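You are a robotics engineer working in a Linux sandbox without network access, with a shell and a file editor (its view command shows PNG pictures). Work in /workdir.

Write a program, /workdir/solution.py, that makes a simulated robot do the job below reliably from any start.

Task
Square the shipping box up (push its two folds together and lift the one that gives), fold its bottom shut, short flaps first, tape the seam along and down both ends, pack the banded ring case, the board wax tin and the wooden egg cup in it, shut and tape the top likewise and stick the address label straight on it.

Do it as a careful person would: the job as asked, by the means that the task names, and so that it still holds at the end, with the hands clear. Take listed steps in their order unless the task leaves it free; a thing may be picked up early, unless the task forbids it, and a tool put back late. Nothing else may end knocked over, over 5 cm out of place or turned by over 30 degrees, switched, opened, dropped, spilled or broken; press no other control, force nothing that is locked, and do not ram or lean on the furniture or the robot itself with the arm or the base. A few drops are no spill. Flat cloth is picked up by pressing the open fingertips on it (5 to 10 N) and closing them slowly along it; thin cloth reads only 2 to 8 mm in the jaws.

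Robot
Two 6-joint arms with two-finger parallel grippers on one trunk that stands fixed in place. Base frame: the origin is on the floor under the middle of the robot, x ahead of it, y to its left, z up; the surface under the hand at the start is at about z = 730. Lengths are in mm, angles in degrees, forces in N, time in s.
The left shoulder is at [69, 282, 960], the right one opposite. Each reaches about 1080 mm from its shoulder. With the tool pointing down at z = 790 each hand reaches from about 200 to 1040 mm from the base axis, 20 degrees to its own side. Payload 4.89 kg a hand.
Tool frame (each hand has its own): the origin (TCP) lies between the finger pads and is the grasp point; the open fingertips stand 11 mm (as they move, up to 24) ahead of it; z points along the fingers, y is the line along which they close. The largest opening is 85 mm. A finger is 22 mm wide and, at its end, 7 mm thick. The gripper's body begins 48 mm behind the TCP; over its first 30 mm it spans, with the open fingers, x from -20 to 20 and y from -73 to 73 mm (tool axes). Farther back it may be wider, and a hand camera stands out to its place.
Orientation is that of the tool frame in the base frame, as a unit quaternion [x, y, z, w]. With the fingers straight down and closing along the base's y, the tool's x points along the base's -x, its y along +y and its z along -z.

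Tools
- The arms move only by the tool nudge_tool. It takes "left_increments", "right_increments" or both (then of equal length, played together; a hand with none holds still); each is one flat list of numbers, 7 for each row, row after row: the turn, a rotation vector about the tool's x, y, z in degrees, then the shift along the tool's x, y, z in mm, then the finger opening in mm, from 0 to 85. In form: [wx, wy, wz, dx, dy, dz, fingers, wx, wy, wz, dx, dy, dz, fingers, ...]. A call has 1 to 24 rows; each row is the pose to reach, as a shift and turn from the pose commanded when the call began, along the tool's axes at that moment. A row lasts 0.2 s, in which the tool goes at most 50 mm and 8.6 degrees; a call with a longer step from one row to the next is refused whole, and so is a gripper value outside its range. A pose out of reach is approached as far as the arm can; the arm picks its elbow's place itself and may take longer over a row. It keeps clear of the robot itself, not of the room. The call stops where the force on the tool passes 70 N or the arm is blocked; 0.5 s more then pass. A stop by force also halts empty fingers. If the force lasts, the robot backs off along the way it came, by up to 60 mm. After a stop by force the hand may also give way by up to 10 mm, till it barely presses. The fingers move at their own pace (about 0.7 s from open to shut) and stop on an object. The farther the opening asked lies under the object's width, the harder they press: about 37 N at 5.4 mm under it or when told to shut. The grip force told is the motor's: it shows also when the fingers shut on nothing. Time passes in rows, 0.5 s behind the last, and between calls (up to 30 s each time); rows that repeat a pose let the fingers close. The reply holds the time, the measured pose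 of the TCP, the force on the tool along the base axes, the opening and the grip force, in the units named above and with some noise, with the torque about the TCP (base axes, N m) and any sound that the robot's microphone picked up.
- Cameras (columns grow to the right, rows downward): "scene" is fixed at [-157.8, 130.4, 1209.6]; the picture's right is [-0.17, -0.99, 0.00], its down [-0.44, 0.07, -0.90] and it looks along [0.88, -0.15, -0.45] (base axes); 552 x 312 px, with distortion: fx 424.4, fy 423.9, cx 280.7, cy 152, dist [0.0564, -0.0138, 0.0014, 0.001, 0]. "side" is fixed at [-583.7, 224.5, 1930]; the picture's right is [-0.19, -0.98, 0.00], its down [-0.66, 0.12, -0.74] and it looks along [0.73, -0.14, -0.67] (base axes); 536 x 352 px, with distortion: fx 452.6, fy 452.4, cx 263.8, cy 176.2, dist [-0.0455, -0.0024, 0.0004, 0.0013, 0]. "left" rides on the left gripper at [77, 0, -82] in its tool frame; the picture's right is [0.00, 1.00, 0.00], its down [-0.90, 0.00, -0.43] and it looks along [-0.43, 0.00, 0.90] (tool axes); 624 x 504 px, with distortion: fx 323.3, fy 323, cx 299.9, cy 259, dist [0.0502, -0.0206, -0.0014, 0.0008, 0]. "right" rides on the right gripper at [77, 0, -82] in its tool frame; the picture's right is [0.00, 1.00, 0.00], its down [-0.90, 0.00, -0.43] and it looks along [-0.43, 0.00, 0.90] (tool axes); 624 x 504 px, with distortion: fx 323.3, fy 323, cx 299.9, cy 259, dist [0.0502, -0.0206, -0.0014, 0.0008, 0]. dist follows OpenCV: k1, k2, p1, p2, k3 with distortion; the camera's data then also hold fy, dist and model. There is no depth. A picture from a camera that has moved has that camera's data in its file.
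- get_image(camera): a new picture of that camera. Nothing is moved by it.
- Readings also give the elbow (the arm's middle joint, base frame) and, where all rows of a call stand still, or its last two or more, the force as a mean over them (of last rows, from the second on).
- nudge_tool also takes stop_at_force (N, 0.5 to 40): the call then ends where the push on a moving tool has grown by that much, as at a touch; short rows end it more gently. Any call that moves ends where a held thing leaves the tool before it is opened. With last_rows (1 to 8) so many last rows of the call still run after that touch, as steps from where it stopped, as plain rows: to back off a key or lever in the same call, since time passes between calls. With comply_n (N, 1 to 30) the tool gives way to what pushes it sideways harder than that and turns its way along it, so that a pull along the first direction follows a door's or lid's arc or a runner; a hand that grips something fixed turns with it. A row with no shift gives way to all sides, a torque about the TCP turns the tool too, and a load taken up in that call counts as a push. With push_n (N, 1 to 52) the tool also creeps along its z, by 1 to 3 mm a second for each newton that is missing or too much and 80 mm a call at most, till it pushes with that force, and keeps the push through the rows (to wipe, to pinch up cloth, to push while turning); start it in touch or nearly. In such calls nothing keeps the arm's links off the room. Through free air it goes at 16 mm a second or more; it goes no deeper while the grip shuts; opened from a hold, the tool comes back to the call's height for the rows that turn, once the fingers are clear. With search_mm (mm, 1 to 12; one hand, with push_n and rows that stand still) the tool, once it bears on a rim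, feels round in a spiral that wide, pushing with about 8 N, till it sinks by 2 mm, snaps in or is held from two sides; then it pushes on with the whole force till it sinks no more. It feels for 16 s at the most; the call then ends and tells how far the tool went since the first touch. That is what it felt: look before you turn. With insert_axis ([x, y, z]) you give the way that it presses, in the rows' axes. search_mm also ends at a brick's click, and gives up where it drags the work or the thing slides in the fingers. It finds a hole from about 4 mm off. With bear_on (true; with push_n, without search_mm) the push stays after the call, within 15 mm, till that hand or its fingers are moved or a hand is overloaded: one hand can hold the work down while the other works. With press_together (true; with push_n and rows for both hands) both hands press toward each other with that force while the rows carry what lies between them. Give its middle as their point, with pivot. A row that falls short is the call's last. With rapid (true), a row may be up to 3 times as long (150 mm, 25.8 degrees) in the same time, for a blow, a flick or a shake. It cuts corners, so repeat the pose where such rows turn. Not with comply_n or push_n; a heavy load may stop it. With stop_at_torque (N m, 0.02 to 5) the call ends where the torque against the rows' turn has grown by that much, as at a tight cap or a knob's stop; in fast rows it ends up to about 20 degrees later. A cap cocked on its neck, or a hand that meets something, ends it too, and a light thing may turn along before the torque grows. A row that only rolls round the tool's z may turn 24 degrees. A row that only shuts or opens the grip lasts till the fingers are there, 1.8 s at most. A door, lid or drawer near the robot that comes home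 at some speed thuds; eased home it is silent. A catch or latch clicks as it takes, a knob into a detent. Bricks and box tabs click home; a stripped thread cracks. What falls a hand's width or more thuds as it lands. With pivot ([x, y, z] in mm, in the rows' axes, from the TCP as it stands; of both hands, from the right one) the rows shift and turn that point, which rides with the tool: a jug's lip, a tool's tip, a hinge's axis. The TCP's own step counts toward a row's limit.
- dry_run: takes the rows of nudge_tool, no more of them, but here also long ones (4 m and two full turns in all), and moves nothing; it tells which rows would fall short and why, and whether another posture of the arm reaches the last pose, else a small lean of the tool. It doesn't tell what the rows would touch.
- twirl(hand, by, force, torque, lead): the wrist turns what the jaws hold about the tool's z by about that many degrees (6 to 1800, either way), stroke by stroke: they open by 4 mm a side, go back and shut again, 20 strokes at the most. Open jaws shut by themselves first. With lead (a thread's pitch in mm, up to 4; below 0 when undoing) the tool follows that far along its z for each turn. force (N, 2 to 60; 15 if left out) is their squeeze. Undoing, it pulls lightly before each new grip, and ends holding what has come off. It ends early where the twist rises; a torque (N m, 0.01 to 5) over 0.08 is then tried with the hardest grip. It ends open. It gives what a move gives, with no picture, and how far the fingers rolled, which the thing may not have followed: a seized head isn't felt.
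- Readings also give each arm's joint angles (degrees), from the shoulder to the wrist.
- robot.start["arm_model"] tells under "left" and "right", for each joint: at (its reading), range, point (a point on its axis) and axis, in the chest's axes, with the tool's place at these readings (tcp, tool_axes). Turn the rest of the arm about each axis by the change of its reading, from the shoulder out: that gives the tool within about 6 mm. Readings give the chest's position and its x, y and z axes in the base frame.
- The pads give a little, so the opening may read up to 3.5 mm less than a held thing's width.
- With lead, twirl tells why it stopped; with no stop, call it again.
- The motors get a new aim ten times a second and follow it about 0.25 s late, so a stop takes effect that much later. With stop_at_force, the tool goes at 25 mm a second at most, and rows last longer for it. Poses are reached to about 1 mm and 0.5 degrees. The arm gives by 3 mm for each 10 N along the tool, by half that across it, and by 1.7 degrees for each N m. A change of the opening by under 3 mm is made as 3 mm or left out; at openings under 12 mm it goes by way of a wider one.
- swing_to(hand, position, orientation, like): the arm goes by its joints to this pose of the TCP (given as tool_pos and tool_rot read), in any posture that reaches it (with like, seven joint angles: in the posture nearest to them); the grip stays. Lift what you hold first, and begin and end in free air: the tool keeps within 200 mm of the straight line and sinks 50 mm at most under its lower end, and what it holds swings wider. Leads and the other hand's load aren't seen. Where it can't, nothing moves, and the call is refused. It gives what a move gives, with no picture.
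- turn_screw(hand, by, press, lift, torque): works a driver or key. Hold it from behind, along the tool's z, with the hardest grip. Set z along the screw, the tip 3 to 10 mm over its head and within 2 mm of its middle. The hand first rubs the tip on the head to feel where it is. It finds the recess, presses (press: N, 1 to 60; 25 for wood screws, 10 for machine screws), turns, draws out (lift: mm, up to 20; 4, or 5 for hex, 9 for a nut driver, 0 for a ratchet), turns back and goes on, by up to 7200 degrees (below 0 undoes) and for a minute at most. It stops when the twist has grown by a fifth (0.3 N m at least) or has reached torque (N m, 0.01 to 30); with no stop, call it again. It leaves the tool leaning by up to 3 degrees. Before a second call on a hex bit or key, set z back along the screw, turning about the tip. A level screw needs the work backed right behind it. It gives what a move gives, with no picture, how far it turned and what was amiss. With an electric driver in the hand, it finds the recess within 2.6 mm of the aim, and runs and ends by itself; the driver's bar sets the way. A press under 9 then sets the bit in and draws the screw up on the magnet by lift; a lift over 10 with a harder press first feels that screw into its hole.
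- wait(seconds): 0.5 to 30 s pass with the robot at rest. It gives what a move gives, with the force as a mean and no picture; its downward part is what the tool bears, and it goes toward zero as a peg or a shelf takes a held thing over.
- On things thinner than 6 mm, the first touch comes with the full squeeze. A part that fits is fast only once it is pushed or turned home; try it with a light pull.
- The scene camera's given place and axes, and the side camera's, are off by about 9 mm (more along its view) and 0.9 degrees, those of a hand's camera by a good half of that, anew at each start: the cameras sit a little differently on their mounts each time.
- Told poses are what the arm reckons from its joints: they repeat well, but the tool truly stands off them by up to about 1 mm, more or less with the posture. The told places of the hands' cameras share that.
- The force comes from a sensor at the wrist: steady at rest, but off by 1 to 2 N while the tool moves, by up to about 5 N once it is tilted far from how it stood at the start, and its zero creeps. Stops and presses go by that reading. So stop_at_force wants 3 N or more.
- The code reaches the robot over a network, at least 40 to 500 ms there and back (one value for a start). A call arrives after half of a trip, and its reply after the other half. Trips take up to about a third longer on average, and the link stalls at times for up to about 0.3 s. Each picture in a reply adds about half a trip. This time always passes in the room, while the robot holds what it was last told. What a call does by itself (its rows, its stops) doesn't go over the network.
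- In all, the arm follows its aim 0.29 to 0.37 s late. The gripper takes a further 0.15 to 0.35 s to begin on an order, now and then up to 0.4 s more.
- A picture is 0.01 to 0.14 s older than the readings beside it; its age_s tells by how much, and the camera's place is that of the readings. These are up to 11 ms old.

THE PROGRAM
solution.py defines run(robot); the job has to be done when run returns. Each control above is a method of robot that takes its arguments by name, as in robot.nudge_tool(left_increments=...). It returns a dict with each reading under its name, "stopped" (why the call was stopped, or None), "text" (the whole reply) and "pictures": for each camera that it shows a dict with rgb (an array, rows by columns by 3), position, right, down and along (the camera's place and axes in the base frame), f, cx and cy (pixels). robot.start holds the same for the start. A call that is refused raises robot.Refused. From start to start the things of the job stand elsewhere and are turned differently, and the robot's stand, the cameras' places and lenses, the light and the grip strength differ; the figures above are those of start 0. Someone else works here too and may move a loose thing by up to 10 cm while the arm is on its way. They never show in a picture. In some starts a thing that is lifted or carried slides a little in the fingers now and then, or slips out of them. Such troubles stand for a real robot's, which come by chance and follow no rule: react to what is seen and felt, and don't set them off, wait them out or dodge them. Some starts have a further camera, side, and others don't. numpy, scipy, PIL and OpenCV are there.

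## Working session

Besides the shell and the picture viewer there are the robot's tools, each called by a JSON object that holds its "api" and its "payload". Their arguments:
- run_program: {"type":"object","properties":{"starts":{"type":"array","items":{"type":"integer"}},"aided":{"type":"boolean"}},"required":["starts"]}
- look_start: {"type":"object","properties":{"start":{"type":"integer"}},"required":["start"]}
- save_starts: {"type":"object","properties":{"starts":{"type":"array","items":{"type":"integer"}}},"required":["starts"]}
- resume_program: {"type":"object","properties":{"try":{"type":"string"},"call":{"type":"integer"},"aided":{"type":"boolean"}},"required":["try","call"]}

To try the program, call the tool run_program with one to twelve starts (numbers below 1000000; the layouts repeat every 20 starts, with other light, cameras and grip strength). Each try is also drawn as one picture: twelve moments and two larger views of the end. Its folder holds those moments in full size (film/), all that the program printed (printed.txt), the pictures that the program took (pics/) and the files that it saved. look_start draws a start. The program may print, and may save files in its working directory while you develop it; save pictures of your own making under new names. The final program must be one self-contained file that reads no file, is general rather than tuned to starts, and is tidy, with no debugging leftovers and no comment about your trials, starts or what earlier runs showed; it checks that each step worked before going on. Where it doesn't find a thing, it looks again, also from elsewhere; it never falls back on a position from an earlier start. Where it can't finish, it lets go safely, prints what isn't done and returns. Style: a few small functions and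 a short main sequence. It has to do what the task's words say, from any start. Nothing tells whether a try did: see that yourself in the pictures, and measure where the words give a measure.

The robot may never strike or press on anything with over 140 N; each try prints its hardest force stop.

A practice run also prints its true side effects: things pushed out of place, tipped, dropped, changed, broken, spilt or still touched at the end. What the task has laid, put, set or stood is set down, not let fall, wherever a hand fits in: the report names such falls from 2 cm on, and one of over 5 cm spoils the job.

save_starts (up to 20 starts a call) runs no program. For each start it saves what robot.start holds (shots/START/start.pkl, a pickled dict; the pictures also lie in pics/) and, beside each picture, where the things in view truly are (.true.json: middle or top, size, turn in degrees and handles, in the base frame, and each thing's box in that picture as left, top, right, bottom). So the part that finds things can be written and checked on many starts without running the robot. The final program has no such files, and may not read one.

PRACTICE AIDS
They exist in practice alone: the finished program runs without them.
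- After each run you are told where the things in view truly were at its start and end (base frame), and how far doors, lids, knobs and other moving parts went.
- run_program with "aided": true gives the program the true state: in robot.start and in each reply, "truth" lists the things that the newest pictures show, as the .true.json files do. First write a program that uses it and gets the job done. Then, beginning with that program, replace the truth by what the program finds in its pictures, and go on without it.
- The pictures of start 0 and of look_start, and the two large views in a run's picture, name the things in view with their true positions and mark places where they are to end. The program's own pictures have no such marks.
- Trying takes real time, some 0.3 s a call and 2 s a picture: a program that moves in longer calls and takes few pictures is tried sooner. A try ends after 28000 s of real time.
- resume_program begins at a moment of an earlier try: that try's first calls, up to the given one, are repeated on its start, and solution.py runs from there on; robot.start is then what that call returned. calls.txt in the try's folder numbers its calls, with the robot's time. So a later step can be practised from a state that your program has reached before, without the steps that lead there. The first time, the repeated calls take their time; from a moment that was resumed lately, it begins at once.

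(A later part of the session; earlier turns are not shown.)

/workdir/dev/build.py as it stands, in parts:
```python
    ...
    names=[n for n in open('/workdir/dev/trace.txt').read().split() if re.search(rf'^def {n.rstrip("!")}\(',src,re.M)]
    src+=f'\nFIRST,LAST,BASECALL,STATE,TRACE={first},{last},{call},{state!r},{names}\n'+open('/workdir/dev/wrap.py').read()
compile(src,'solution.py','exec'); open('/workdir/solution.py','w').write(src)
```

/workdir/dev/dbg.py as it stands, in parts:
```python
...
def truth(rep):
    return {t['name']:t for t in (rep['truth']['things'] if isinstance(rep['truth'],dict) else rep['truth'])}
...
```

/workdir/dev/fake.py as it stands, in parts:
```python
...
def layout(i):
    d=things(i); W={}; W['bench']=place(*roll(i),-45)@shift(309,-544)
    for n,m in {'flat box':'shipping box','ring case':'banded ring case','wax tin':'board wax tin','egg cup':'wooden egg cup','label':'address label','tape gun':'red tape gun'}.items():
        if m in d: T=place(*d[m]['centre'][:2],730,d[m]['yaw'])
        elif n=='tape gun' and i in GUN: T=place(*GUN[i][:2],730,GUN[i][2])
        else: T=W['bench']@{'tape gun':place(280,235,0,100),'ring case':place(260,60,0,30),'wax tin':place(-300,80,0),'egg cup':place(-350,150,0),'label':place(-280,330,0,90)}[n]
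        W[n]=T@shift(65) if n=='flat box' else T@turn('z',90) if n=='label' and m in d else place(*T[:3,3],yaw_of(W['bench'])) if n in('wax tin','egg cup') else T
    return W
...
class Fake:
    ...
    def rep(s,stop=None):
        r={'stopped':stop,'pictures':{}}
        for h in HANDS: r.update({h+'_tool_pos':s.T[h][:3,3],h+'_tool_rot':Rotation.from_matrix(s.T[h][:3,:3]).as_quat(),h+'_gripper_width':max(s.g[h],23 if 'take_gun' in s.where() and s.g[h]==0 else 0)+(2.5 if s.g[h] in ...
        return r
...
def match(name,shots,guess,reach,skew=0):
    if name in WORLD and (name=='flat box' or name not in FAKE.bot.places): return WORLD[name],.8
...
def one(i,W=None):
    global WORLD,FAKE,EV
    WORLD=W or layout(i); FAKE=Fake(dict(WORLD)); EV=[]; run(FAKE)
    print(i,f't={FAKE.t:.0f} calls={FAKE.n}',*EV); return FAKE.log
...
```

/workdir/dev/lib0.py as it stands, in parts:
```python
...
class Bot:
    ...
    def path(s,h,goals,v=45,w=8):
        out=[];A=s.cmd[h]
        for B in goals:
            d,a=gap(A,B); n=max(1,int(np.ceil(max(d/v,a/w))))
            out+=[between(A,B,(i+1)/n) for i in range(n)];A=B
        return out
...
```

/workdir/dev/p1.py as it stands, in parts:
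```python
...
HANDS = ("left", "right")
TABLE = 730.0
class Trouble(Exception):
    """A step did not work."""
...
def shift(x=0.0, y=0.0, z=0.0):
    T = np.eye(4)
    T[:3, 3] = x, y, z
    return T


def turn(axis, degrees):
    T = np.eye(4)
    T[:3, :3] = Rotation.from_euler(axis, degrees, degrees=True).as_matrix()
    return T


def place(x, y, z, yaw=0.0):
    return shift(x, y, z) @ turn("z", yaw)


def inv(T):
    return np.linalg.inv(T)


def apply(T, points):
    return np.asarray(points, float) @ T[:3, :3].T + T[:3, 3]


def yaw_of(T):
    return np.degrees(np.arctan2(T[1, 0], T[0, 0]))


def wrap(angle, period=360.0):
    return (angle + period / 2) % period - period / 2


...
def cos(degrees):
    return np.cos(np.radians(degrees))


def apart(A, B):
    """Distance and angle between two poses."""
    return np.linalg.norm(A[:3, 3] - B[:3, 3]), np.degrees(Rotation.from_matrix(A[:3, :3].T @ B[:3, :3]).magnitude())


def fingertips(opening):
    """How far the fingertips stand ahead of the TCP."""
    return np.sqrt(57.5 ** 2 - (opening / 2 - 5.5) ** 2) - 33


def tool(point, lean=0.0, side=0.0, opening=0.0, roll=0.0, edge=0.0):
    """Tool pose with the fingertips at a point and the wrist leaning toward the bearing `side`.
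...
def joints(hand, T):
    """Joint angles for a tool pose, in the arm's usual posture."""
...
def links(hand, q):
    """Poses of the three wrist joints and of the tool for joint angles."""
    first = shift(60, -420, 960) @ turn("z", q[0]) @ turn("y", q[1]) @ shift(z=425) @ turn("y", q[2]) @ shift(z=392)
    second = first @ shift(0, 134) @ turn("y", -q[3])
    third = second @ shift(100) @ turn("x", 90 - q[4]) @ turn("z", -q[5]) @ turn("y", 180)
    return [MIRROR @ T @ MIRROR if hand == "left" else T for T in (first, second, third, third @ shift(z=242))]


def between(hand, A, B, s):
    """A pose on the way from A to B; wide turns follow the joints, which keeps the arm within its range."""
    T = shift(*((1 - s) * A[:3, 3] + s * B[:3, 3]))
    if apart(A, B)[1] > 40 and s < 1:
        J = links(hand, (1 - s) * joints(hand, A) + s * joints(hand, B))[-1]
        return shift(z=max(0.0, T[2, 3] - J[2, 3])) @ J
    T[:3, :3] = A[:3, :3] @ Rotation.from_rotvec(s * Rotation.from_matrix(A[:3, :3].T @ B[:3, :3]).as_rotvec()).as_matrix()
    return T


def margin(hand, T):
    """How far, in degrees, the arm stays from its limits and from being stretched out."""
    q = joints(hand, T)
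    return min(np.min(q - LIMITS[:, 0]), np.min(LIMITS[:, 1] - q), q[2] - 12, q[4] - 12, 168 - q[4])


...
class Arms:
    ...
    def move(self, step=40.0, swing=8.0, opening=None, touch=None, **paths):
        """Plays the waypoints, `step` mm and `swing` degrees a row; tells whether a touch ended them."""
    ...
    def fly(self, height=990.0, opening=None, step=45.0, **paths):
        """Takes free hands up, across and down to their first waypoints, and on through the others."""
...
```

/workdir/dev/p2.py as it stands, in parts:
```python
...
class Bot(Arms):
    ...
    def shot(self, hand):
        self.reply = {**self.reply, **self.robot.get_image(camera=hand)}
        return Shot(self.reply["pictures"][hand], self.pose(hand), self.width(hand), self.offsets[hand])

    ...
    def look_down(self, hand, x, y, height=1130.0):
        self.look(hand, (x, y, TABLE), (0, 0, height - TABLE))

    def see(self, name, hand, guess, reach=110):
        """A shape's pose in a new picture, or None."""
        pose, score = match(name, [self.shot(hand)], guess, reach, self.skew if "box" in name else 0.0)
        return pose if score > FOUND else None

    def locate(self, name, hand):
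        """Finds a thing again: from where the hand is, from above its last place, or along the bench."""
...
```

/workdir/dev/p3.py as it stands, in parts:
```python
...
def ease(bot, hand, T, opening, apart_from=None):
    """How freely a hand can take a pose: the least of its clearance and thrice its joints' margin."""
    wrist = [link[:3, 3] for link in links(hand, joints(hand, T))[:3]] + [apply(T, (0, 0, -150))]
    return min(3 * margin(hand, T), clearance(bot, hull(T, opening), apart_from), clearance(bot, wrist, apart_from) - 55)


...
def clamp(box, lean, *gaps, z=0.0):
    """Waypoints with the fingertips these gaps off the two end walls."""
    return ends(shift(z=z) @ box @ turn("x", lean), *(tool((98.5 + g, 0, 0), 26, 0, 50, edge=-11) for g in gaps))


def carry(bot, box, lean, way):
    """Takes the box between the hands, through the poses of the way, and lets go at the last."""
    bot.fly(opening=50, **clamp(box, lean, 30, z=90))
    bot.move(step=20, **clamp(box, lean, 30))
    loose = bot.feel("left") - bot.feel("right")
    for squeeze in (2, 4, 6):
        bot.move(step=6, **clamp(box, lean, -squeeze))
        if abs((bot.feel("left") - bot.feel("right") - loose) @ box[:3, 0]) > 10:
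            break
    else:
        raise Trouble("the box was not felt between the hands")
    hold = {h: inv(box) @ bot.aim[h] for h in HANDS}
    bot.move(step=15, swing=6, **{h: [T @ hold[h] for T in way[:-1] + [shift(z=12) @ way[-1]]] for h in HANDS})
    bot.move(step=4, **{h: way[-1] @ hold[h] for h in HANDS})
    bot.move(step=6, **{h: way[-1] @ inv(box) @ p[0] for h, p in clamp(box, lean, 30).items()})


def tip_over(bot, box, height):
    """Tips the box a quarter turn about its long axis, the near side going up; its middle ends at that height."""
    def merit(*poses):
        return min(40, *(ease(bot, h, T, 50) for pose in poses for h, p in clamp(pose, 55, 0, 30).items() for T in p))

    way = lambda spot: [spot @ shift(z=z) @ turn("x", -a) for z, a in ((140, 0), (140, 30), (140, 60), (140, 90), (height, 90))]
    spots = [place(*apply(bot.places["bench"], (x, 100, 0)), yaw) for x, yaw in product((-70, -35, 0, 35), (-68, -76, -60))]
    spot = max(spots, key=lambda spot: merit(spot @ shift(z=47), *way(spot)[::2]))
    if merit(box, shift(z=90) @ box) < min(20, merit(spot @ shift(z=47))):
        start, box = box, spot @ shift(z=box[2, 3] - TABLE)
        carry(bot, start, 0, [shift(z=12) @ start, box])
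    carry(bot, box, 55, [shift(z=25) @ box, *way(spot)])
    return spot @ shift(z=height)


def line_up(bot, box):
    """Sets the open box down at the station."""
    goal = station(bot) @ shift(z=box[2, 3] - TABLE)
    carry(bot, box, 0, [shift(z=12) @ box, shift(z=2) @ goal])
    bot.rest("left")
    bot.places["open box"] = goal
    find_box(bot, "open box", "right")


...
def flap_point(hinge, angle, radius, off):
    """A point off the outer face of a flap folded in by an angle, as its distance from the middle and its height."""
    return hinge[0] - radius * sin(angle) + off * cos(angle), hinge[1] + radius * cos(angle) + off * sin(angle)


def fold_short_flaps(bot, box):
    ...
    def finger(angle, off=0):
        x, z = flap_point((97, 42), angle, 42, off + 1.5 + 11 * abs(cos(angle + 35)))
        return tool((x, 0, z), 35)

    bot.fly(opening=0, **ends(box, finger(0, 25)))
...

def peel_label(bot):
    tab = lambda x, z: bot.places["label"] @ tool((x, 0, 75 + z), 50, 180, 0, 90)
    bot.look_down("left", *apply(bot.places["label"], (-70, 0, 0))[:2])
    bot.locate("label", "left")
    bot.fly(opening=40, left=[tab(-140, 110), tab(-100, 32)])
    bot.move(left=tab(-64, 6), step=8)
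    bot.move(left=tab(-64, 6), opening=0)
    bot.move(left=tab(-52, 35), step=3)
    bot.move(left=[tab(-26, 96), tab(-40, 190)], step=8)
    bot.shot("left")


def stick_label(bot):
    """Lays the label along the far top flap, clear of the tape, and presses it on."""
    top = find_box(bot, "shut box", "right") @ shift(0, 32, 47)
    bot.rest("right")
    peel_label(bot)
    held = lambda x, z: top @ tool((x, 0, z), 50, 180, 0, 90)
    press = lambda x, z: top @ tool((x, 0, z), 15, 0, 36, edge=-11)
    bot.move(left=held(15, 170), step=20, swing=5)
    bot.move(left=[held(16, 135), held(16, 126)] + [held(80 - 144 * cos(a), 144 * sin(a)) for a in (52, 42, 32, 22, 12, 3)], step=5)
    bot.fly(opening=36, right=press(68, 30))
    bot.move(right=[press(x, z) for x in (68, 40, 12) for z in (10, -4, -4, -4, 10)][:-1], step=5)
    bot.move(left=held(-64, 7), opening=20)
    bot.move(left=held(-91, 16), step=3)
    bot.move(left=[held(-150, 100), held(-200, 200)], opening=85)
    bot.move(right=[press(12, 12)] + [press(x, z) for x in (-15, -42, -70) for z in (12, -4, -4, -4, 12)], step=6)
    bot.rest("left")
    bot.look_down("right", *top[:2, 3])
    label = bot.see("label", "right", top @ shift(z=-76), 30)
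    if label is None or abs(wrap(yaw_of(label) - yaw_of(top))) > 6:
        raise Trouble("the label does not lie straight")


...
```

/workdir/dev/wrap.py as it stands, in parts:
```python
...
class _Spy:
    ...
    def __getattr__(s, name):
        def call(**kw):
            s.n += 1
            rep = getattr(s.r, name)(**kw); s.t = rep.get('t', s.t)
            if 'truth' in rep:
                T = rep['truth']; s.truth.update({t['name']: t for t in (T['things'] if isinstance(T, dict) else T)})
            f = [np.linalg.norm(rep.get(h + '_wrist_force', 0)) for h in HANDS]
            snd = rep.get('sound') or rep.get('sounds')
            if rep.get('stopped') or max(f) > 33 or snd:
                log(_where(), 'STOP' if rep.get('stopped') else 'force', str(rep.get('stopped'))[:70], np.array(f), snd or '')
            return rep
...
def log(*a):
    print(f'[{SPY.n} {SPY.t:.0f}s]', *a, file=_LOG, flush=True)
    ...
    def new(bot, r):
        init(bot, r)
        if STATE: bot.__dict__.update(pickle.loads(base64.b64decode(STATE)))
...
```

View /workdir/tmp/a.png

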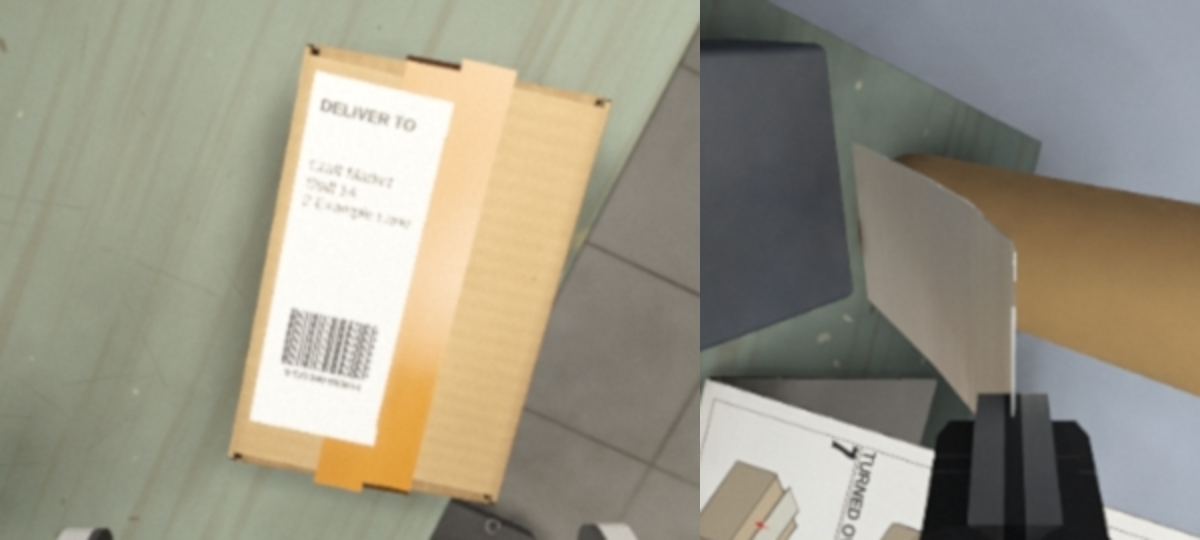

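```bash
cd /workdir && python - <<'E'
s=open('dev/p3.py').read()
s=s.replace('''def peel_label(bot):
    tab = lambda x, z: bot.places["label"] @ tool((x, 0, 75 + z), 50, 180, 0, 90)
    bot.look_down("left", *apply(bot.places["label"], (-70, 0, 0))[:2])
    bot.locate("label", "left")
    bot.fly(opening=40, left=[tab(-140, 110), tab(-100, 32)])
    bot.move(left=tab(-64, 6), step=8)
    bot.move(left=tab(-64, 6), opening=0)
    bot.move(left=tab(-52, 35), step=3)
    bot.move(left=[tab(-26, 96), tab(-40, 190)], step=8)
    bot.shot("left")
''','''def peel_label(bot):
    """Pinches the label's free end and peels it off the feeder."""
    tab = lambda x, z: bot.places["label"] @ tool((x, 0, 75 + z), 50, 180, 0, 90)
    for _ in range(3):
        bot.look_down("left", *apply(bot.places["label"], (-70, 0, 0))[:2])
        bot.locate("label", "left")
        bot.fly(opening=40, left=[tab(-140, 110), tab(-100, 32)])
        bot.move(left=tab(-64, 6), step=8)
        bot.move(left=tab(-64, 6), opening=0)
        bot.move(left=tab(-52, 35), step=3)
        bot.move(left=[tab(-26, 96), tab(-40, 190)], step=8)
        if bot.see("label", "left", bot.places["label"], 20) is None:
            return
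    raise Trouble("the label did not come off the feeder")
''')
s=s.replace("along the far top flap, clear of the tape, and","along the far top flap, beside the seam, and")
open('dev/p3.py','w').write(s)
E
cat dev/fake.py; python dev/build.py plain; OMP_NUM_THREADS=1 python dev/fake.py 2>&1 | cut -c1-330
```

```text
import sys,inspect,collections; sys.path.insert(0,'/workdir/dev')
from lay import things,roll
exec(''.join(open(f'/workdir/dev/p{i}.py').read() for i in (1,2,3)))
np.set_printoptions(precision=0,suppress=True,linewidth=220)
GUN={8:(979,-175,55),18:(886,-242,58),11:(944,-281,55),13:(911,-252,52),12:(925,-213,51),10:(1088,-213,56),16:(1050,-246,55),4:(970,-322,50),7:(1014,-206,56)}
def layout(i):
    d=things(i); W={}; W['bench']=place(*roll(i),-45)@shift(309,-544)
    for n,m in {'flat box':'shipping box','ring case':'banded ring case','wax tin':'board wax tin','egg cup':'wooden egg cup','label':'address label','tape gun':'red tape gun'}.items():
        if m in d: T=place(*d[m]['centre'][:2],730,d[m]['yaw'])
        elif n=='tape gun' and i in GUN: T=place(*GUN[i][:2],730,GUN[i][2])
        else: T=W['bench']@{'tape gun':place(280,235,0,100),'ring case':place(260,60,0,30),'wax tin':place(-300,80,0),'egg cup':place(-350,150,0),'label':place(-280,330,0,90)}[n]
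        W[n]=T@shift(65) if n=='flat box' else T@turn('z',90) if n=='label' and m in d else place(*T[:3,3],yaw_of(W['bench'])) if n in('wax tin','egg cup') else T
    return W
def chain(h,T):
    q=joints(h,T); A=shift(60,-420,960)@turn('z',q[0])@turn('y',q[1]); B=A@shift(z=425)@turn('y',q[2]); C=B@shift(0,0,392); D=C@shift(0,134,0)
    P=np.array([apply(A,(0,160,0)),apply(B,(0,160,0)),apply(B,(0,-20,0)),apply(C,(0,-20,0)),D[:3,3]])*([1,-1,1] if h=='left' else 1)
    P=np.vstack([P,apply(T,[(0,0,-242),(0,0,-125)])])
    return np.vstack([np.linspace(a,b,n) for a,b,n in zip(P,P[1:],(10,4,10,4,3,4))])
TRUE=dict(BLOCKS,bench=[(-240,240,390,600,60),(-240,240,415,600,130),(-240,240,450,600,200),(-240,240,485,600,265),(-355,-263,498,590,250)])
def caps(h,T):
    q=joints(h,T); A=shift(60,-420,960)@turn('z',q[0])@turn('y',q[1]); B=A@shift(z=425)@turn('y',q[2]); C=B@shift(0,0,392)
    m=np.array([1,-1,1] if h=='left' else [1,1,1]); f=lambda M,p:apply(M,p)*m
    L=[(f(A,(0,138,0)),f(A,(0,138,400)),46,16),(f(B,(0,27,0)),f(B,(0,165,0)),73,6),(f(B,(0,7,10)),f(B,(0,7,390)),40,16),(f(C,(0,-20,0)),f(C,(0,127,0)),45,6),
      (f(C,(0,134,0)),apply(T,(0,0,-242)),42,5),(apply(T,(0,0,-262)),apply(T,(0,0,-130)),40,6),(apply(T,(0,0,-130)),apply(T,(0,0,-50)),42,4),(apply(T,(77,-20,-90)),apply(T,(77,20,-90)),22,2)]
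    return np.vstack([np.linspace(a,b,n) for a,b,r,n in L]),np.concatenate([[r]*n for a,b,r,n in L])
def armgap(L,R):
    (A,a),(B,b)=caps('left',L),caps('right',R); return (np.linalg.norm(A[:,None]-B,axis=-1)-a[:,None]-b).min()
class Fake:
    class Refused(Exception): pass
    def __init__(s,W):
        s.T={'left':tool((675,328,1057),0,180,85),'right':tool((624,-205,992),0,180,85)}; s.g={'left':85,'right':85}; s.W=W; s.start=s.rep(); s.log={}; s.t=0; s.n=0; s.bot=None
    def rep(s,stop=None):
        r={'stopped':stop,'pictures':{}}
        for h in HANDS: r.update({h+'_tool_pos':s.T[h][:3,3],h+'_tool_rot':Rotation.from_matrix(s.T[h][:3,:3]).as_quat(),h+'_gripper_width':max(s.g[h],23 if 'take_gun' in s.where() and s.g[h]==0 else 0)+(2.5 if s.g[h] in(46,52,42,72) else 0),h+'_wrist_force':[0,0,0]})
        return r
    def where(s): return [f.function for f in inspect.stack(0) if f.function not in ('rep','where','nudge_tool','play','move','run','<module>','<lambda>','one','note')]
    def wait(s,seconds): s.t+=1.2; s.n+=1; return s.rep()
    def note(s,w,k,v,extra=''):
        key=(w,k)
        if key not in s.log or v<s.log[key][0]: s.log[key]=(v,extra)
    def nudge_tool(s,stop_at_force=None,**kw):
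        R={k[:-11]:np.reshape(v,(-1,7)) for k,v in kw.items()}; base=dict(s.T); n=len(next(iter(R.values()))); s.t+=n*.2+.9; s.n+=1
        w=s.where(); tag='/'.join(x for x in w[:3][::-1])
        for i in range(n):
            for h,r in R.items():
                T=base[h]@mount(np.r_[r[i,3:6],r[i,:3]]); d,a=apart(T,s.T[h]); assert d<50 and a<8.6,(d,a,w)
                jump=np.abs(joints(h,T)-joints(h,s.T[h])).max(); s.note(tag,'jump'+h[0],-jump)
                s.T[h]=T; s.g[h]=r[i,6]; s.note(tag,'ik'+h[0],margin(h,T),joints(h,T))
                H=hull(T,s.g[h]); C=chain(h,T); s.note(tag,'tab'+h[0],min(H[:,2].min()+5,C[:,2].min()-45)-730)
                for nme,P in (s.bot.places if s.bot and 'label' in s.bot.places else s.W).items():
                    if nme in BLOCKS and nme not in('flat box','open box'): s.note(tag,nme+h[0],min(gap(H,P,TRUE[nme]),gap(C,P,TRUE[nme])-45))
                s.note(tag,'trunk'+h[0],gap(C[14:],np.eye(4),[(-300,190,-600,600,800)])-45)
            s.note(tag,'arms',armgap(s.T['left'],s.T['right']))
            if stop_at_force and ((w[0]=='overfold' and i==n-3) or (w[0]=='fold_long_flaps' and i==n//2)): return s.rep('force')
        return s.rep()
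calibrate=lambda s:None
Bot.shot=lambda s,h:None
holds=lambda *a:True
_taped=taped
class FS:
    def colours(s,F,xs,ys): return np.dstack([np.abs(ys)[:,None]+0*xs<20]+[0*xs+0*ys[:,None]]*2)*1.,None
Bot.shot=lambda s,h:FS()
def match(name,shots,guess,reach,skew=0):
    if name in WORLD and (name=='flat box' or name not in FAKE.bot.places): return WORLD[name],.8
    return guess,.8-(0.01*abs(guess[2,3]-795) if name=='lying box' else 0)
_init=Bot.__init__
def init(s,r): _init(s,r); r.bot=s
Bot.__init__=init
cnt=[0]
def feel(s,h):
    w=s.robot.where()[1]; cnt[0]+=1; s.robot.wait(.5)
    if w=='carry': return s.pose(h)[:3,2]*-20*(np.linalg.norm(s.pose('left')[:3,3]-s.pose('right')[:3,3])<270)
    if w=='hold_shut': return np.array([0,0,20.*(s.pose('left')[2,3]-BOXZ[0]<75)])
    return np.zeros(3)
Arms.feel=feel
BOXZ=[0]; _fl=fold_long_flaps
def fold_long_flaps_(bot,box): BOXZ[0]=box[2,3]; _fl(bot,box)
fold_long_flaps=fold_long_flaps_
def land(s,force,*p): s.roll(force,p); s.bot.robot.t+=5; return inv(s.box)@s.pose(*p)
Roller.land=land
_d,_t,_p=drag_flat,turn_flat,park
def drag_flat(b,f,g): _d(b,f,g); WORLD['flat box']=place(*g[:3,3],yaw_of(f)); EV.append('drag')
def turn_flat(b,f,a):
    mv=b.move; first=[]
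    def m(**k):
        mv(**k); first.append(np.degrees(np.arctan2(*(b.aim['right']-b.aim['left'])[1::-1,3])))
    b.move=m; _t(b,f,a); del b.move; WORLD['flat box']=f@turn('z',first[-1]-first[1]); EV.append(f'turn{first[-1]-first[1]:.0f}')
def park(b,n):
    g=best_grip(b,n,False); _p(b,n); EV.append(f"{n[-3:]}:{g[1][0]}{g[0]:.0f}/{g[4]}>{(inv(b.places['bench'])@b.places[n])[:2,3]}")
def one(i,W=None):
    global WORLD,FAKE,EV
    WORLD=W or layout(i); FAKE=Fake(dict(WORLD)); EV=[]; run(FAKE)
    print(i,f't={FAKE.t:.0f} calls={FAKE.n}',*EV); return FAKE.log
if __name__=='__main__':
    from multiprocessing import Pool
    ids=[int(a) for a in sys.argv[1:]] or range(20)
    with Pool(2) as p: logs=p.map(one,ids,1)
    bad=collections.defaultdict(list)
    for i,L in zip(ids,logs):
        for (w,k),(v,e) in L.items():
            lim={'ik':0,'ju':-25,'ta':3,'ar':15,'tr':20}.get(k[:2],6) if not k.startswith('tape') else 6
            if v<lim and not(k[:4] in('tape','labe') and any(x in w for x in('_gun','peel'))) and not(k[:3] in('rin','wax','egg') and any(x in w for x in('pick','put'))): bad[w,k].append((v,i,e))
    for (w,k),v in bad.items():
        m=min(v,key=lambda x:x[0]); print(f'{w:50s}{k:11s} n={len(v)} worst {m[0]:.0f} @{m[1]} {m[2]}',[x[1] for x in v][:8])
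Stopped: the label did not come off the feeder. Not done: stick the label on.
0 t=965 calls=377 ase:r14/50>[-340.  240.] drag turn-22
Stopped: the label did not come off the feeder. Not done: stick the label on.
2 t=992 calls=388 ase:r0/50>[-340.  180.] drag turn36
Stopped: the label did not come off the feeder. Not done: stick the label on.
4 t=993 calls=388 ase:r14/50>[-325.  165.] drag turn23
Stopped: the label did not come off the feeder. Not done: stick the label on.
6 t=959 calls=375 cup:l15/46>[-362.   38.] ase:r14/50>[-340.  150.] drag
Stopped: the label did not come off the feeder. Not done: stick the label on.
9 t=1001 calls=392 ase:r14/50>[-340.   60.] tin:l14/56>[-357.  178.] drag turn-27
Stopped: the label did not come off the feeder. Not done: stick the label on.
11 t=990 calls=395 ase:r14/50>[260.  60.] tin:l14/56>[-252.   43.] drag
Stopped: the label did not come off the feeder. Not done: stick the label on.
13 t=964 calls=378 ase:r14/50>[-340.  180.] drag turn14
Stopped: the label did not come off the feeder. Not done: stick the label on.
15 t=976 calls=378 ase:r13/76>[-340.  195.] drag turn-27
Stopped: the label did not come off the feeder. Not done: stick the label on.
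16 t=946 calls=365 drag turn-35
Stopped: the label did not come off the feeder. Not done: stick the label on.
18 t=996 calls=390 cup:r15/46>[-362.   38.] ase:r11/76>[-340.  150.] drag turn-86
Stopped: the label did not come off the feeder. Not done: stick the label on.
1 t=949 calls=368 tin:r14/56>[-267.  148.] drag turn17
Stopped: the label did not come off the feeder. Not done: stick the label on.
3 t=941 calls=368 ase:r14/50>[-325.  180.] tin:r14/56>[-267.   43.] drag
Stopped: the label did not come off the feeder. Not done: stick the label on.
5 t=975 calls=376 ase:r14/50>[-160.  300.] drag turn-26
Stopped: the label did not come off the feeder. Not done: stick the label on.
7 t=950 calls=366 drag turn15
Stopped: the label did not come off the feeder. Not done: stick the label on.
8 t=955 calls=364 drag turn89 turn75
Stopped: the label did not come off the feeder. Not done: stick the label on.
10 t=1007 calls=399 cup:r15/46>[-362.   38.] ase:r14/50>[-340.  150.] tin:r14/56>[-162.  298.] drag turn21
Stopped: the label did not come off the feeder. Not done: stick the label on.
12 t=968 calls=377 ase:r14/50>[-340.   60.] drag turn37
Stopped: the label did not come off the feeder. Not done: stick the label on.
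14 t=975 calls=384 tin:l14/56>[-357.   43.] ase:r14/50>[-280.  135.] drag
Stopped: the label did not come off the feeder. Not done: stick the label on.
17 t=972 calls=377 ase:r13/76>[-235.  225.] drag turn12
Stopped: the label did not come off the feeder. Not done: stick the label on.
19 t=924 calls=358 ase:r14/50>[-340.  210.] drag
mapstar/square_up/overfold                        tabl        n=20 worst -8 @7  [0, 1, 2, 3, 4, 5, 6, 7]
lay_tape/fetch_gun/take_gun                       ring caser  n=1 worst 5 @1  [1]
seal/lay_tape/return_gun                          ring caser  n=1 worst 5 @1  [1]
park/park/pick                                    tape gunr   n=1 worst 0 @2  [2]
seal/fold_short_flaps/fly                         ikr         n=1 worst -12 @10 [   6.   74.    0.   45.   69. -147.] [10]
mapstar/seal/fold_short_flaps                     ikr         n=1 worst -12 @10 [   6.   74.    0.   45.   69. -147.] [10]
turn_upright/tip_over/carry                       labell      n=3 worst 1 @10  [10, 11, 18]
turn_upright/tip_over/carry                       ikr         n=2 worst -8 @10 [   3.   76.    4.   40.   76. -106.] [10, 15]
turn_upright/tip_over/carry                       jumpr       n=1 worst -353 @15  [15]
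turn_flat/turn_flat/m                             ikl         n=1 worst -3 @16 [  24.   81.    9.   90.   90. -111.] [16]
turn_upright/line_up/carry                        labell      n=1 worst 5 @18  [18]
```

```bash
cd /workdir && python - <<'E'
s=open('dev/fake.py').read()
s=s.replace("def match(name,shots,guess,reach,skew=0):\n","def match(name,shots,guess,reach,skew=0):\n    if name=='label' and reach==20: return guess,0\n")
open('dev/fake.py','w').write(s)
E
cat > tmp/lay.py <<'E'
import sys; sys.path.insert(0,'/workdir/dev')
from fake import *
for i in range(20):
    W=layout(i); B=W['bench']
    f=lambda n:f"{(inv(B)@W[n])[:2,3]} {yaw_of(inv(B)@W[n]):.0f}"
    print(i,'bench',B[:2,3],'label',f('label'),'gun',f('tape gun'),'flat',f('flat box'),'case',f('ring case'),'tin',(inv(B)@W['wax tin'])[:2,3],'cup',(inv(B)@W['egg cup'])[:2,3])
E
python tmp/lay.py
```

```text
0 bench [ 559. -204.] label [-287.  396.] 95 gun [280. 235.] 100 flat [-78. 159.] 22 case [211.  54.] -87 tin [-167.  334.] cup [-356.   75.]
1 bench [ 594. -168.] label [-307.  297.] 102 gun [280. 235.] 100 flat [ 47. 113.] -17 case [272.  50.] 14 tin [-245.  157.] cup [-353.   74.]
2 bench [ 594. -310.] label [-283.  391.] 84 gun [280. 235.] 100 flat [ -0. 137.] -36 case [204. 212.] 81 tin [-205.  272.] cup [-261.   87.]
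3 bench [ 630. -133.] label [-275.  342.] 90 gun [280. 235.] 100 flat [  1. 159.] 0 case [228. 108.] 84 tin [-211.  196.] cup [-356.   77.]
4 bench [ 594. -310.] label [-301.  316.] 77 gun [274. 258.] 95 flat [-88. 121.] -23 case [235.  39.] -149 tin [-159.  357.] cup [-354.   81.]
5 bench [ 630. -274.] label [-299.  313.] 86 gun [280. 235.] 100 flat [-19. 145.] 26 case [243.  82.] 49 tin [-306.   60.] cup [-327.  172.]
6 bench [ 594. -168.] label [-274.  342.] 90 gun [280. 235.] 100 flat [  1. 159.] 0 case [215.  43.] 142 tin [-250.  225.] cup [-249.  126.]
7 bench [ 630. -204.] label [-296.  367.] 113 gun [273. 270.] 101 flat [-86. 147.] -15 case [289.  53.] -26 tin [-332.  120.] cup [-361.  233.]
8 bench [ 594. -168.] label [-274.  342.] 90 gun [277. 268.] 100 flat [-74. 157.] -164 case [306.  46.] 158 tin [-349.   70.] cup [-365.  167.]
9 bench [ 559. -204.] label [-320.  357.] 89 gun [280. 235.] 100 flat [-15. 250.] 27 case [122. 103.] 40 tin [-236.  102.] cup [-264.  200.]
10 bench [ 700. -204.] label [-301.  311.] 90 gun [281. 268.] 101 flat [ 44. 147.] -21 case [229.  50.] -153 tin [-187.  196.] cup [-290.   84.]
11 bench [ 559. -274.] label [-265.  246.] 84 gun [277. 268.] 100 flat [ 19. 140.] -1 case [230. 134.] 72 tin [-234.   93.] cup [-316.  117.]
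12 bench [ 559. -204.] label [-296.  319.] 80 gun [265. 253.] 96 flat [-56. 146.] -37 case [181. 128.] 110 tin [-309.  182.] cup [-44. 364.]
13 bench [ 524. -239.] label [-282.  386.] 92 gun [283. 265.] 97 flat [ 35. 127.] -14 case [ 71. 299.] 80 tin [-274.   86.] cup [-255.  232.]
14 bench [ 630. -204.] label [-275.  342.] 90 gun [280. 235.] 100 flat [ -0. 159.] 0 case [216.  49.] -1 tin [-206.  180.] cup [-349.  227.]
15 bench [ 523. -310.] label [-284.  347.] 89 gun [262. 203.] 112 flat [-73. 142.] 27 case [168. 133.] 123 tin [-300.   77.] cup [-86. 345.]
16 bench [ 665. -239.] label [-305.  357.] 97 gun [277. 268.] 100 flat [ 41. 182.] 35 case [281.  58.] 161 tin [-236.  234.] cup [-316.  141.]
17 bench [ 559. -204.] label [-283.  374.] 87 gun [280. 235.] 100 flat [ 45. 155.] -12 case [256.  98.] 76 tin [-304.  146.] cup [-161.  307.]
18 bench [ 559. -204.] label [-250.  289.] 93 gun [258. 205.] 103 flat [ -6. 221.] 86 case [156. 206.] 82 tin [-265.   50.] cup [-224.  137.]
19 bench [ 594. -168.] label [-292.  352.] 93 gun [280. 235.] 100 flat [-66. 141.] -4 case [217.  56.] -158 tin [-317.  113.] cup [-114.  306.]
```

```bash
cd /workdir && cat > tmp/t1.py <<'E'
import sys; sys.path.insert(0,'/workdir/dev')
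import fake
from fake import *
_c=fake.carry
def carry(bot,box,lean,way):
    R=bot.robot; old=R.log; R.log={}
    _c(bot,box,lean,way); B=inv(bot.places['bench'])
    m=lambda k:min([v[0] for (w,kk),v in R.log.items() if kk==k]+[999])
    print('  carry',lean,(B@box)[:3,3],f'{yaw_of(box):.0f}','->',(B@way[-1])[:3,3],f'{yaw_of(way[-1]):.0f}',*[f'{k}={m(k):.0f}' for k in('ikl','ikr','jumpr','labell','tape gunr','arms','benchl','benchr')])
    R.log=old
fake.carry=carry
for i in map(int,sys.argv[1:]): one(i)
E
OMP_NUM_THREADS=1 python tmp/t1.py 10 11 15 18
```

```text
  carry 55 [-51. 106.  66.] -45 -> [-70. 100. 112.] -76 ikl=34 ikr=19 jumpr=-11 labell=64 tape gunr=121 arms=183 benchl=86 benchr=258
  carry 0 [-70. 100. 112.] -76 -> [-131.   98.  114.] -33 ikl=42 ikr=11 jumpr=-13 labell=80 tape gunr=158 arms=174 benchl=112 benchr=216
  carry 55 [-131.   98.  112.] -33 -> [-70. 100.  68.] -76 ikl=24 ikr=8 jumpr=-11 labell=21 tape gunr=156 arms=151 benchl=60 benchr=245
  carry 55 [-70. 100.  68.] -76 -> [-70. 100.  49.] -68 ikl=38 ikr=-8 jumpr=-24 labell=1 tape gunr=130 arms=191 benchl=81 benchr=246
  carry 0 [-70. 100.  47.] -68 -> [-131.   98.   49.] -33 ikl=39 ikr=10 jumpr=-9 labell=20 tape gunr=106 arms=181 benchl=100 benchr=197
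The box is packed, taped and labelled.
10 t=1018 calls=395 cup:r15/46>[-362.   38.] ase:r14/50>[-340.  150.] tin:r14/56>[-162.  298.] drag turn21
  carry 0 [-51. 107.  66.] -46 -> [  0. 100.  66.] -60 ikl=46 ikr=33 jumpr=-6 labell=27 tape gunr=108 arms=189 benchl=118 benchr=229
  carry 55 [  0. 100.  66.] -60 -> [  0. 100. 112.] -60 ikl=35 ikr=19 jumpr=-8 labell=19 tape gunr=113 arms=188 benchl=76 benchr=238
  carry 0 [  0. 100. 112.] -60 -> [-75.  98. 114.] -33 ikl=35 ikr=23 jumpr=-10 labell=71 tape gunr=132 arms=185 benchl=94 benchr=216
  carry 0 [-75.  98. 112.] -33 -> [  0. 100. 112.] -60 ikl=46 ikr=25 jumpr=-8 labell=70 tape gunr=130 arms=151 benchl=130 benchr=216
  carry 55 [  0. 100. 112.] -60 -> [  0. 100.  68.] -60 ikl=35 ikr=19 jumpr=-8 labell=21 tape gunr=80 arms=188 benchl=65 benchr=226
  carry 55 [  0. 100.  68.] -60 -> [-35. 100.  49.] -68 ikl=35 ikr=19 jumpr=-10 labell=1 tape gunr=115 arms=191 benchl=45 benchr=246
  carry 0 [-35. 100.  47.] -68 -> [-75.  98.  49.] -33 ikl=36 ikr=25 jumpr=-8 labell=19 tape gunr=89 arms=180 benchl=56 benchr=197
The box is packed, taped and labelled.
11 t=1003 calls=391 ase:r14/50>[260.  60.] tin:l14/56>[-252.   43.] drag
  carry 0 [-51. 106.  66.] -45 -> [-35. 100.  66.] -60 ikl=46 ikr=29 jumpr=-6 labell=87 tape gunr=73 arms=189 benchl=84 benchr=228
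  carry 55 [-35. 100.  66.] -60 -> [-35. 100. 112.] -60 ikl=35 ikr=12 jumpr=-7 labell=80 tape gunr=90 arms=146 benchl=68 benchr=238
  carry 0 [-35. 100. 112.] -60 -> [-75.  98. 114.] -33 ikl=35 ikr=22 jumpr=-7 labell=106 tape gunr=107 arms=185 benchl=91 benchr=216
  carry 55 [-75.  98. 112.] -33 -> [-35. 100.  68.] -60 ikl=19 ikr=-5 jumpr=-353 labell=54 tape gunr=57 arms=18 benchl=59 benchr=226
  carry 55 [-35. 100.  68.] -60 -> [-35. 100.  49.] -60 ikl=35 ikr=12 jumpr=-7 labell=50 tape gunr=46 arms=146 benchl=59 benchr=222
  carry 0 [-35. 100.  47.] -60 -> [-75.  98.  49.] -33 ikl=35 ikr=22 jumpr=-7 labell=64 tape gunr=46 arms=185 benchl=67 benchr=197
The box is packed, taped and labelled.
15 t=988 calls=374 ase:r13/76>[-340.  195.] drag turn-27
  carry 55 [-51. 106.  66.] -45 -> [ 35. 100. 112.] -60 ikl=28 ikr=16 jumpr=-9 labell=64 tape gunr=71 arms=185 benchl=90 benchr=238
  carry 0 [ 35. 100. 112.] -60 -> [-75.  98. 114.] -33 ikl=36 ikr=13 jumpr=-12 labell=86 tape gunr=99 arms=185 benchl=108 benchr=216
  carry 0 [-75.  98. 112.] -33 -> [ 35. 100. 112.] -60 ikl=38 ikr=30 jumpr=-8 labell=86 tape gunr=99 arms=185 benchl=159 benchr=216
  carry 55 [ 35. 100. 112.] -60 -> [ 35. 100.  68.] -60 ikl=35 ikr=20 jumpr=-9 labell=21 tape gunr=42 arms=191 benchl=74 benchr=226
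  carry 55 [ 35. 100.  68.] -60 -> [-70. 100.  49.] -76 ikl=36 ikr=13 jumpr=-12 labell=1 tape gunr=70 arms=189 benchl=48 benchr=245
  carry 0 [-70. 100.  47.] -76 -> [-75.  98.  49.] -33 ikl=37 ikr=30 jumpr=-9 labell=5 tape gunr=44 arms=175 benchl=66 benchr=197
The box is packed, taped and labelled.
18 t=1009 calls=386 cup:r15/46>[-362.   38.] ase:r11/76>[-340.  150.] drag turn-86
```

```bash
cd /workdir && python - <<'E'
s=open('dev/p1.py').read()
old=s[s.index('def between(hand'):s.index('def margin(')]
s=s.replace(old,'''def between(hand, A, B, s):
    """A pose on the way from A to B; wide turns follow the joints, which keeps the arm within its range."""
    T = blend(A, B, s)
    if apart(A, B)[1] > 40 and s < 1:
        J = links(hand, (1 - s) * joints(hand, A) + s * joints(hand, B))[-1]
        return shift(z=max(0.0, T[2, 3] - J[2, 3])) @ J
    return T


''')
s=s.replace('''def fingertips(opening):''','''def blend(A, B, s):
    """The pose at a share s of the straight way from A to B."""
    T = shift(*((1 - s) * A[:3, 3] + s * B[:3, 3]))
    T[:3, :3] = A[:3, :3] @ Rotation.from_rotvec(s * Rotation.from_matrix(A[:3, :3].T @ B[:3, :3]).as_rotvec()).as_matrix()
    return T


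def finely(*way):
    """The poses of a way after its first, with more put in where it turns."""
    return [blend(A, B, s) for A, B in zip(way, way[1:]) for s in np.linspace(0, 1, 2 + int(apart(A, B)[1] / 11))[1:]]


def fingertips(opening):''')
open('dev/p1.py','w').write(s)
s=open('dev/p3.py').read()
s=s.replace("for T in way[:-1] + [shift(z=12) @ way[-1]]] for h in HANDS})","for T in finely(box, *way[:-1], shift(z=12) @ way[-1])] for h in HANDS})")
old=s[s.index('def tip_over('):s.index('def line_up(')]
s=s.replace(old,'''def tip_over(bot, box, height):
    """Tips the box a quarter turn about its long axis, the near side going up; its middle ends at that height."""
    def merit(*poses):
        return min(30, *(ease(bot, h, T, 50) for pose in poses for h, p in clamp(pose, 55, 0, 30).items() for T in p))

    way = lambda spot: [spot @ shift(z=z) @ turn("x", -a) for z, a in ((140, 0), (140, 45), (140, 90), (height, 90))]
    spots = [place(*apply(bot.places["bench"], (x, 100, 0)), yaw) for x, yaw in product(range(-105, 71, 35), (-52, -60, -68, -76))]
    goal = max(spots, key=lambda spot: merit(*way(spot)) - abs(yaw_of(spot) + 64) / 10 - apart(spot, box)[0] / 100)
    start = max([box] + [spot @ shift(z=box[2, 3] - TABLE) for spot in spots],
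                key=lambda T: merit(T, shift(z=90) @ T, *finely(T, way(goal)[0])) + 10 * (T is box) - apart(T, goal)[0] / 100)
    if start is not box:
        carry(bot, box, 0, [shift(z=12) @ box, start])
    carry(bot, start, 55, [shift(z=25) @ start, *way(goal)])
    return goal @ shift(z=height)


''')
s=s.replace('''        x, z = flap_point((97, 42), angle, 42, off + 1.5 + 11 * abs(cos(angle + 35)))
        return tool((x, 0, z), 35)
''','''        lean = min(35, 20 + angle / 6)
        x, z = flap_point((97, 42), angle, 42, off + 1.5 + 11 * abs(cos(angle + lean)))
        return tool((x, 0, z), lean)
''')
open('dev/p3.py','w').write(s)
s=open('dev/fake.py').read()
s=s.replace("def layout(i):\n","def layout(i):\n    if i>=100:\n        W=layout(i%100); D=shift(*np.array({1:(488,-275),2:(559,-345),3:(700,-204),4:(630,-133)}[i//100])-W['bench'][:2,3]); return {k:D@T for k,T in W.items()}\n")
open('dev/fake.py','w').write(s)
s=open('dev/wrap.py').read()
s=s.replace("T = rep['truth']; s.truth.update({t['name']: t for t in (T['things'] if isinstance(T, dict) else T)})","""T = rep['truth']; new = {t['name']: t for t in (T['things'] if isinstance(T, dict) else T)}
                for k in ('banded ring case', 'board wax tin', 'wooden egg cup', 'red tape gun', 'address label', 'label feeder', 'wrapping paper roll'):
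                    if k in new and k in s.truth and (np.linalg.norm(np.subtract(new[k]['centre'], s.truth[k]['centre'])) > 8 or abs(new[k]['tilt'] - s.truth[k]['tilt']) > 10):
                        log('  TRUE', k, s.truth[k]['centre'], '->', new[k]['centre'], new[k]['yaw'], 'tilt', new[k]['tilt'])
                s.truth.update(new)""")
open('dev/wrap.py','w').write(s)
E
OMP_NUM_THREADS=1 python tmp/t1.py 10 11 15 18;  OMP_NUM_THREADS=1 python dev/fake.py $(seq 0 19) 111 118 211 218 311 318 411 418 107 207 2>&1 | grep -v "^The box\|^[0-9]* t=" | cut -c1-330
```

```text
  carry 55 [-51. 106.  66.] -45 -> [-70. 100. 112.] -76 ikl=34 ikr=19 jumpr=-11 labell=64 tape gunr=121 arms=190 benchl=86 benchr=258
  carry 0 [-70. 100. 112.] -76 -> [-131.   98.  114.] -33 ikl=42 ikr=11 jumpr=-13 labell=80 tape gunr=158 arms=190 benchl=112 benchr=216
  carry 55 [-131.   98.  112.] -33 -> [-105.  100.   68.] -76 ikl=24 ikr=8 jumpr=-11 labell=21 tape gunr=156 arms=151 benchl=75 benchr=245
  carry 0 [-105.  100.   68.] -76 -> [-105.  100.   68.] -52 ikl=42 ikr=12 jumpr=-14 labell=36 tape gunr=155 arms=191 benchl=101 benchr=250
  carry 55 [-105.  100.   68.] -52 -> [-105.  100.   49.] -76 ikl=41 ikr=21 jumpr=-10 labell=1 tape gunr=170 arms=191 benchl=68 benchr=266
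  carry 0 [-105.  100.   47.] -76 -> [-131.   98.   49.] -33 ikl=42 ikr=12 jumpr=-14 labell=19 tape gunr=106 arms=190 benchl=87 benchr=197
The box is packed, taped and labelled.
10 t=1038 calls=406 cup:r15/46>[-362.   38.] ase:r14/50>[-340.  150.] tin:r14/56>[-162.  298.] drag turn21
  carry 0 [-51. 107.  66.] -46 -> [  0. 100.  66.] -52 ikl=46 ikr=33 jumpr=-6 labell=27 tape gunr=87 arms=191 benchl=118 benchr=229
  carry 55 [  0. 100.  66.] -52 -> [-35. 100. 112.] -60 ikl=31 ikr=8 jumpr=-6 labell=39 tape gunr=113 arms=150 benchl=82 benchr=238
  carry 0 [-35. 100. 112.] -60 -> [-75.  98. 114.] -33 ikl=35 ikr=25 jumpr=-9 labell=50 tape gunr=132 arms=189 benchl=107 benchr=216
  carry 0 [-75.  98. 112.] -33 -> [ 35. 100. 112.] -60 ikl=46 ikr=25 jumpr=-8 labell=70 tape gunr=130 arms=151 benchl=130 benchr=216
  carry 55 [ 35. 100. 112.] -60 -> [ 35. 100.  68.] -68 ikl=36 ikr=18 jumpr=-8 labell=21 tape gunr=79 arms=185 benchl=36 benchr=249
  carry 0 [ 35. 100.  68.] -68 -> [  0. 100.  68.] -52 ikl=36 ikr=24 jumpr=-10 labell=41 tape gunr=89 arms=191 benchl=59 benchr=250
  carry 55 [  0. 100.  68.] -52 -> [ 70. 100.  49.] -60 ikl=31 ikr=8 jumpr=-7 labell=25 tape gunr=41 arms=150 benchl=24 benchr=223
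  carry 0 [ 70. 100.  47.] -60 -> [-75.  98.  49.] -33 ikl=35 ikr=14 jumpr=-9 labell=29 tape gunr=72 arms=190 benchl=59 benchr=197
The box is packed, taped and labelled.
11 t=1026 calls=404 ase:r14/50>[260.  60.] tin:l14/56>[-252.   43.] drag
  carry 0 [-51. 106.  66.] -45 -> [-35. 100.  66.] -60 ikl=46 ikr=29 jumpr=-6 labell=87 tape gunr=73 arms=191 benchl=84 benchr=228
  carry 55 [-35. 100.  66.] -60 -> [-35. 100. 112.] -60 ikl=35 ikr=12 jumpr=-7 labell=80 tape gunr=90 arms=146 benchl=68 benchr=238
  carry 0 [-35. 100. 112.] -60 -> [-75.  98. 114.] -33 ikl=35 ikr=22 jumpr=-7 labell=106 tape gunr=107 arms=185 benchl=91 benchr=216
  carry 0 [-75.  98. 112.] -33 -> [-70. 100. 112.] -60 ikl=46 ikr=22 jumpr=-8 labell=101 tape gunr=105 arms=136 benchl=96 benchr=216
  carry 55 [-70. 100. 112.] -60 -> [-70. 100.  68.] -60 ikl=35 ikr=15 jumpr=-7 labell=36 tape gunr=83 arms=154 benchl=71 benchr=226
  carry 55 [-70. 100.  68.] -60 -> [-70. 100.  49.] -60 ikl=35 ikr=15 jumpr=-7 labell=30 tape gunr=76 arms=154 benchl=71 benchr=222
  carry 0 [-70. 100.  47.] -60 -> [-75.  98.  49.] -33 ikl=35 ikr=22 jumpr=-7 labell=50 tape gunr=46 arms=190 benchl=89 benchr=197
The box is packed, taped and labelled.
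15 t=1013 calls=387 ase:r13/76>[-340.  195.] drag turn-27
  carry 0 [-51. 106.  66.] -45 -> [ -0. 100.  66.] -52 ikl=39 ikr=38 jumpr=-6 labell=51 tape gunr=66 arms=191 benchl=148 benchr=228
  carry 55 [ -0. 100.  66.] -52 -> [-35. 100. 112.] -60 ikl=34 ikr=19 jumpr=-8 labell=39 tape gunr=65 arms=191 benchl=103 benchr=238
  carry 0 [-35. 100. 112.] -60 -> [-75.  98. 114.] -33 ikl=36 ikr=28 jumpr=-9 labell=65 tape gunr=106 arms=190 benchl=129 benchr=216
  carry 0 [-75.  98. 112.] -33 -> [ 70. 100. 112.] -52 ikl=38 ikr=30 jumpr=-8 labell=103 tape gunr=77 arms=190 benchl=159 benchr=216
  carry 55 [ 70. 100. 112.] -52 -> [ 70. 100.  68.] -60 ikl=34 ikr=15 jumpr=-9 labell=31 tape gunr=38 arms=186 benchl=54 benchr=226
  carry 55 [ 70. 100.  68.] -60 -> [ 70. 100.  49.] -68 ikl=36 ikr=12 jumpr=-9 labell=23 tape gunr=25 arms=191 benchl=29 benchr=246
  carry 0 [ 70. 100.  47.] -68 -> [-75.  98.  49.] -33 ikl=37 ikr=16 jumpr=-11 labell=26 tape gunr=44 arms=190 benchl=46 benchr=197
The box is packed, taped and labelled.
18 t=1030 calls=398 cup:r15/46>[-362.   38.] ase:r11/76>[-340.  150.] drag turn-86
Stopped: no room could be made for the box. Not done: square the box up, stand it bottom up, shut and tape its bottom, turn it upright, pack the goods, shut and tape its top, stick the label on.
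Stopped: no room could be made for the box. Not done: square the box up, stand it bottom up, shut and tape its bottom, turn it upright, pack the goods, shut and tape its top, stick the label on.
mapstar/square_up/overfold                        tabl        n=28 worst -8 @7  [0, 1, 2, 3, 4, 5, 6, 7]
lay_tape/fetch_gun/take_gun                       ring caser  n=1 worst 5 @1  [1]
seal/lay_tape/return_gun                          ring caser  n=1 worst 5 @1  [1]
park/park/pick                                    tape gunr   n=1 worst 0 @2  [2]
turn_upright/tip_over/carry                       labell      n=1 worst 1 @10  [10]
turn_upright/tip_over/carry                       trunkl      n=2 worst 16 @107  [15, 107]
turn_flat/turn_flat/m                             ikl         n=1 worst -3 @16 [  24.   81.    9.   90.   90. -111.] [16]
square_up/overfold/fly                            arms        n=3 worst -2 @111  [111, 118, 107]
mapstar/square_up/overfold                        arms        n=3 worst -2 @111  [111, 118, 107]
square_up/overfold/fly                            ikl         n=3 worst -12 @211 [ 68.  87.   0.  54. 143. -51.] [211, 218, 207]
mapstar/square_up/overfold                        ikl         n=3 worst -12 @211 [ 67.  90.   0.  59. 144. -53.] [211, 218, 207]
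pack/put/fly                                      ikl         n=3 worst -3 @207 [ 43.  68.   9.  55.  98. -54.] [211, 218, 207]
mapstar/pack/put                                  ikl         n=3 worst -3 @211 [ 43.  68.   9.  55.  98. -54.] [211, 218, 207]
park/put/fly                                      ikl         n=1 worst -12 @311 [ 36.  78.   0.  60.  98. -23.] [311]
park/park/put                                     ikl         n=1 worst -12 @311 [ 38.  85.   0.  67.  97. -21.] [311]
make_room/park/park                               jumpl       n=1 worst -27 @311  [311]
make_room/park/park                               ikl         n=1 worst -12 @311 [ 37.  85.   0.  66.  98. -21.] [311]
stand_bottom_up/tip_over/carry                    trunkl      n=1 worst 14 @107  [107]
```

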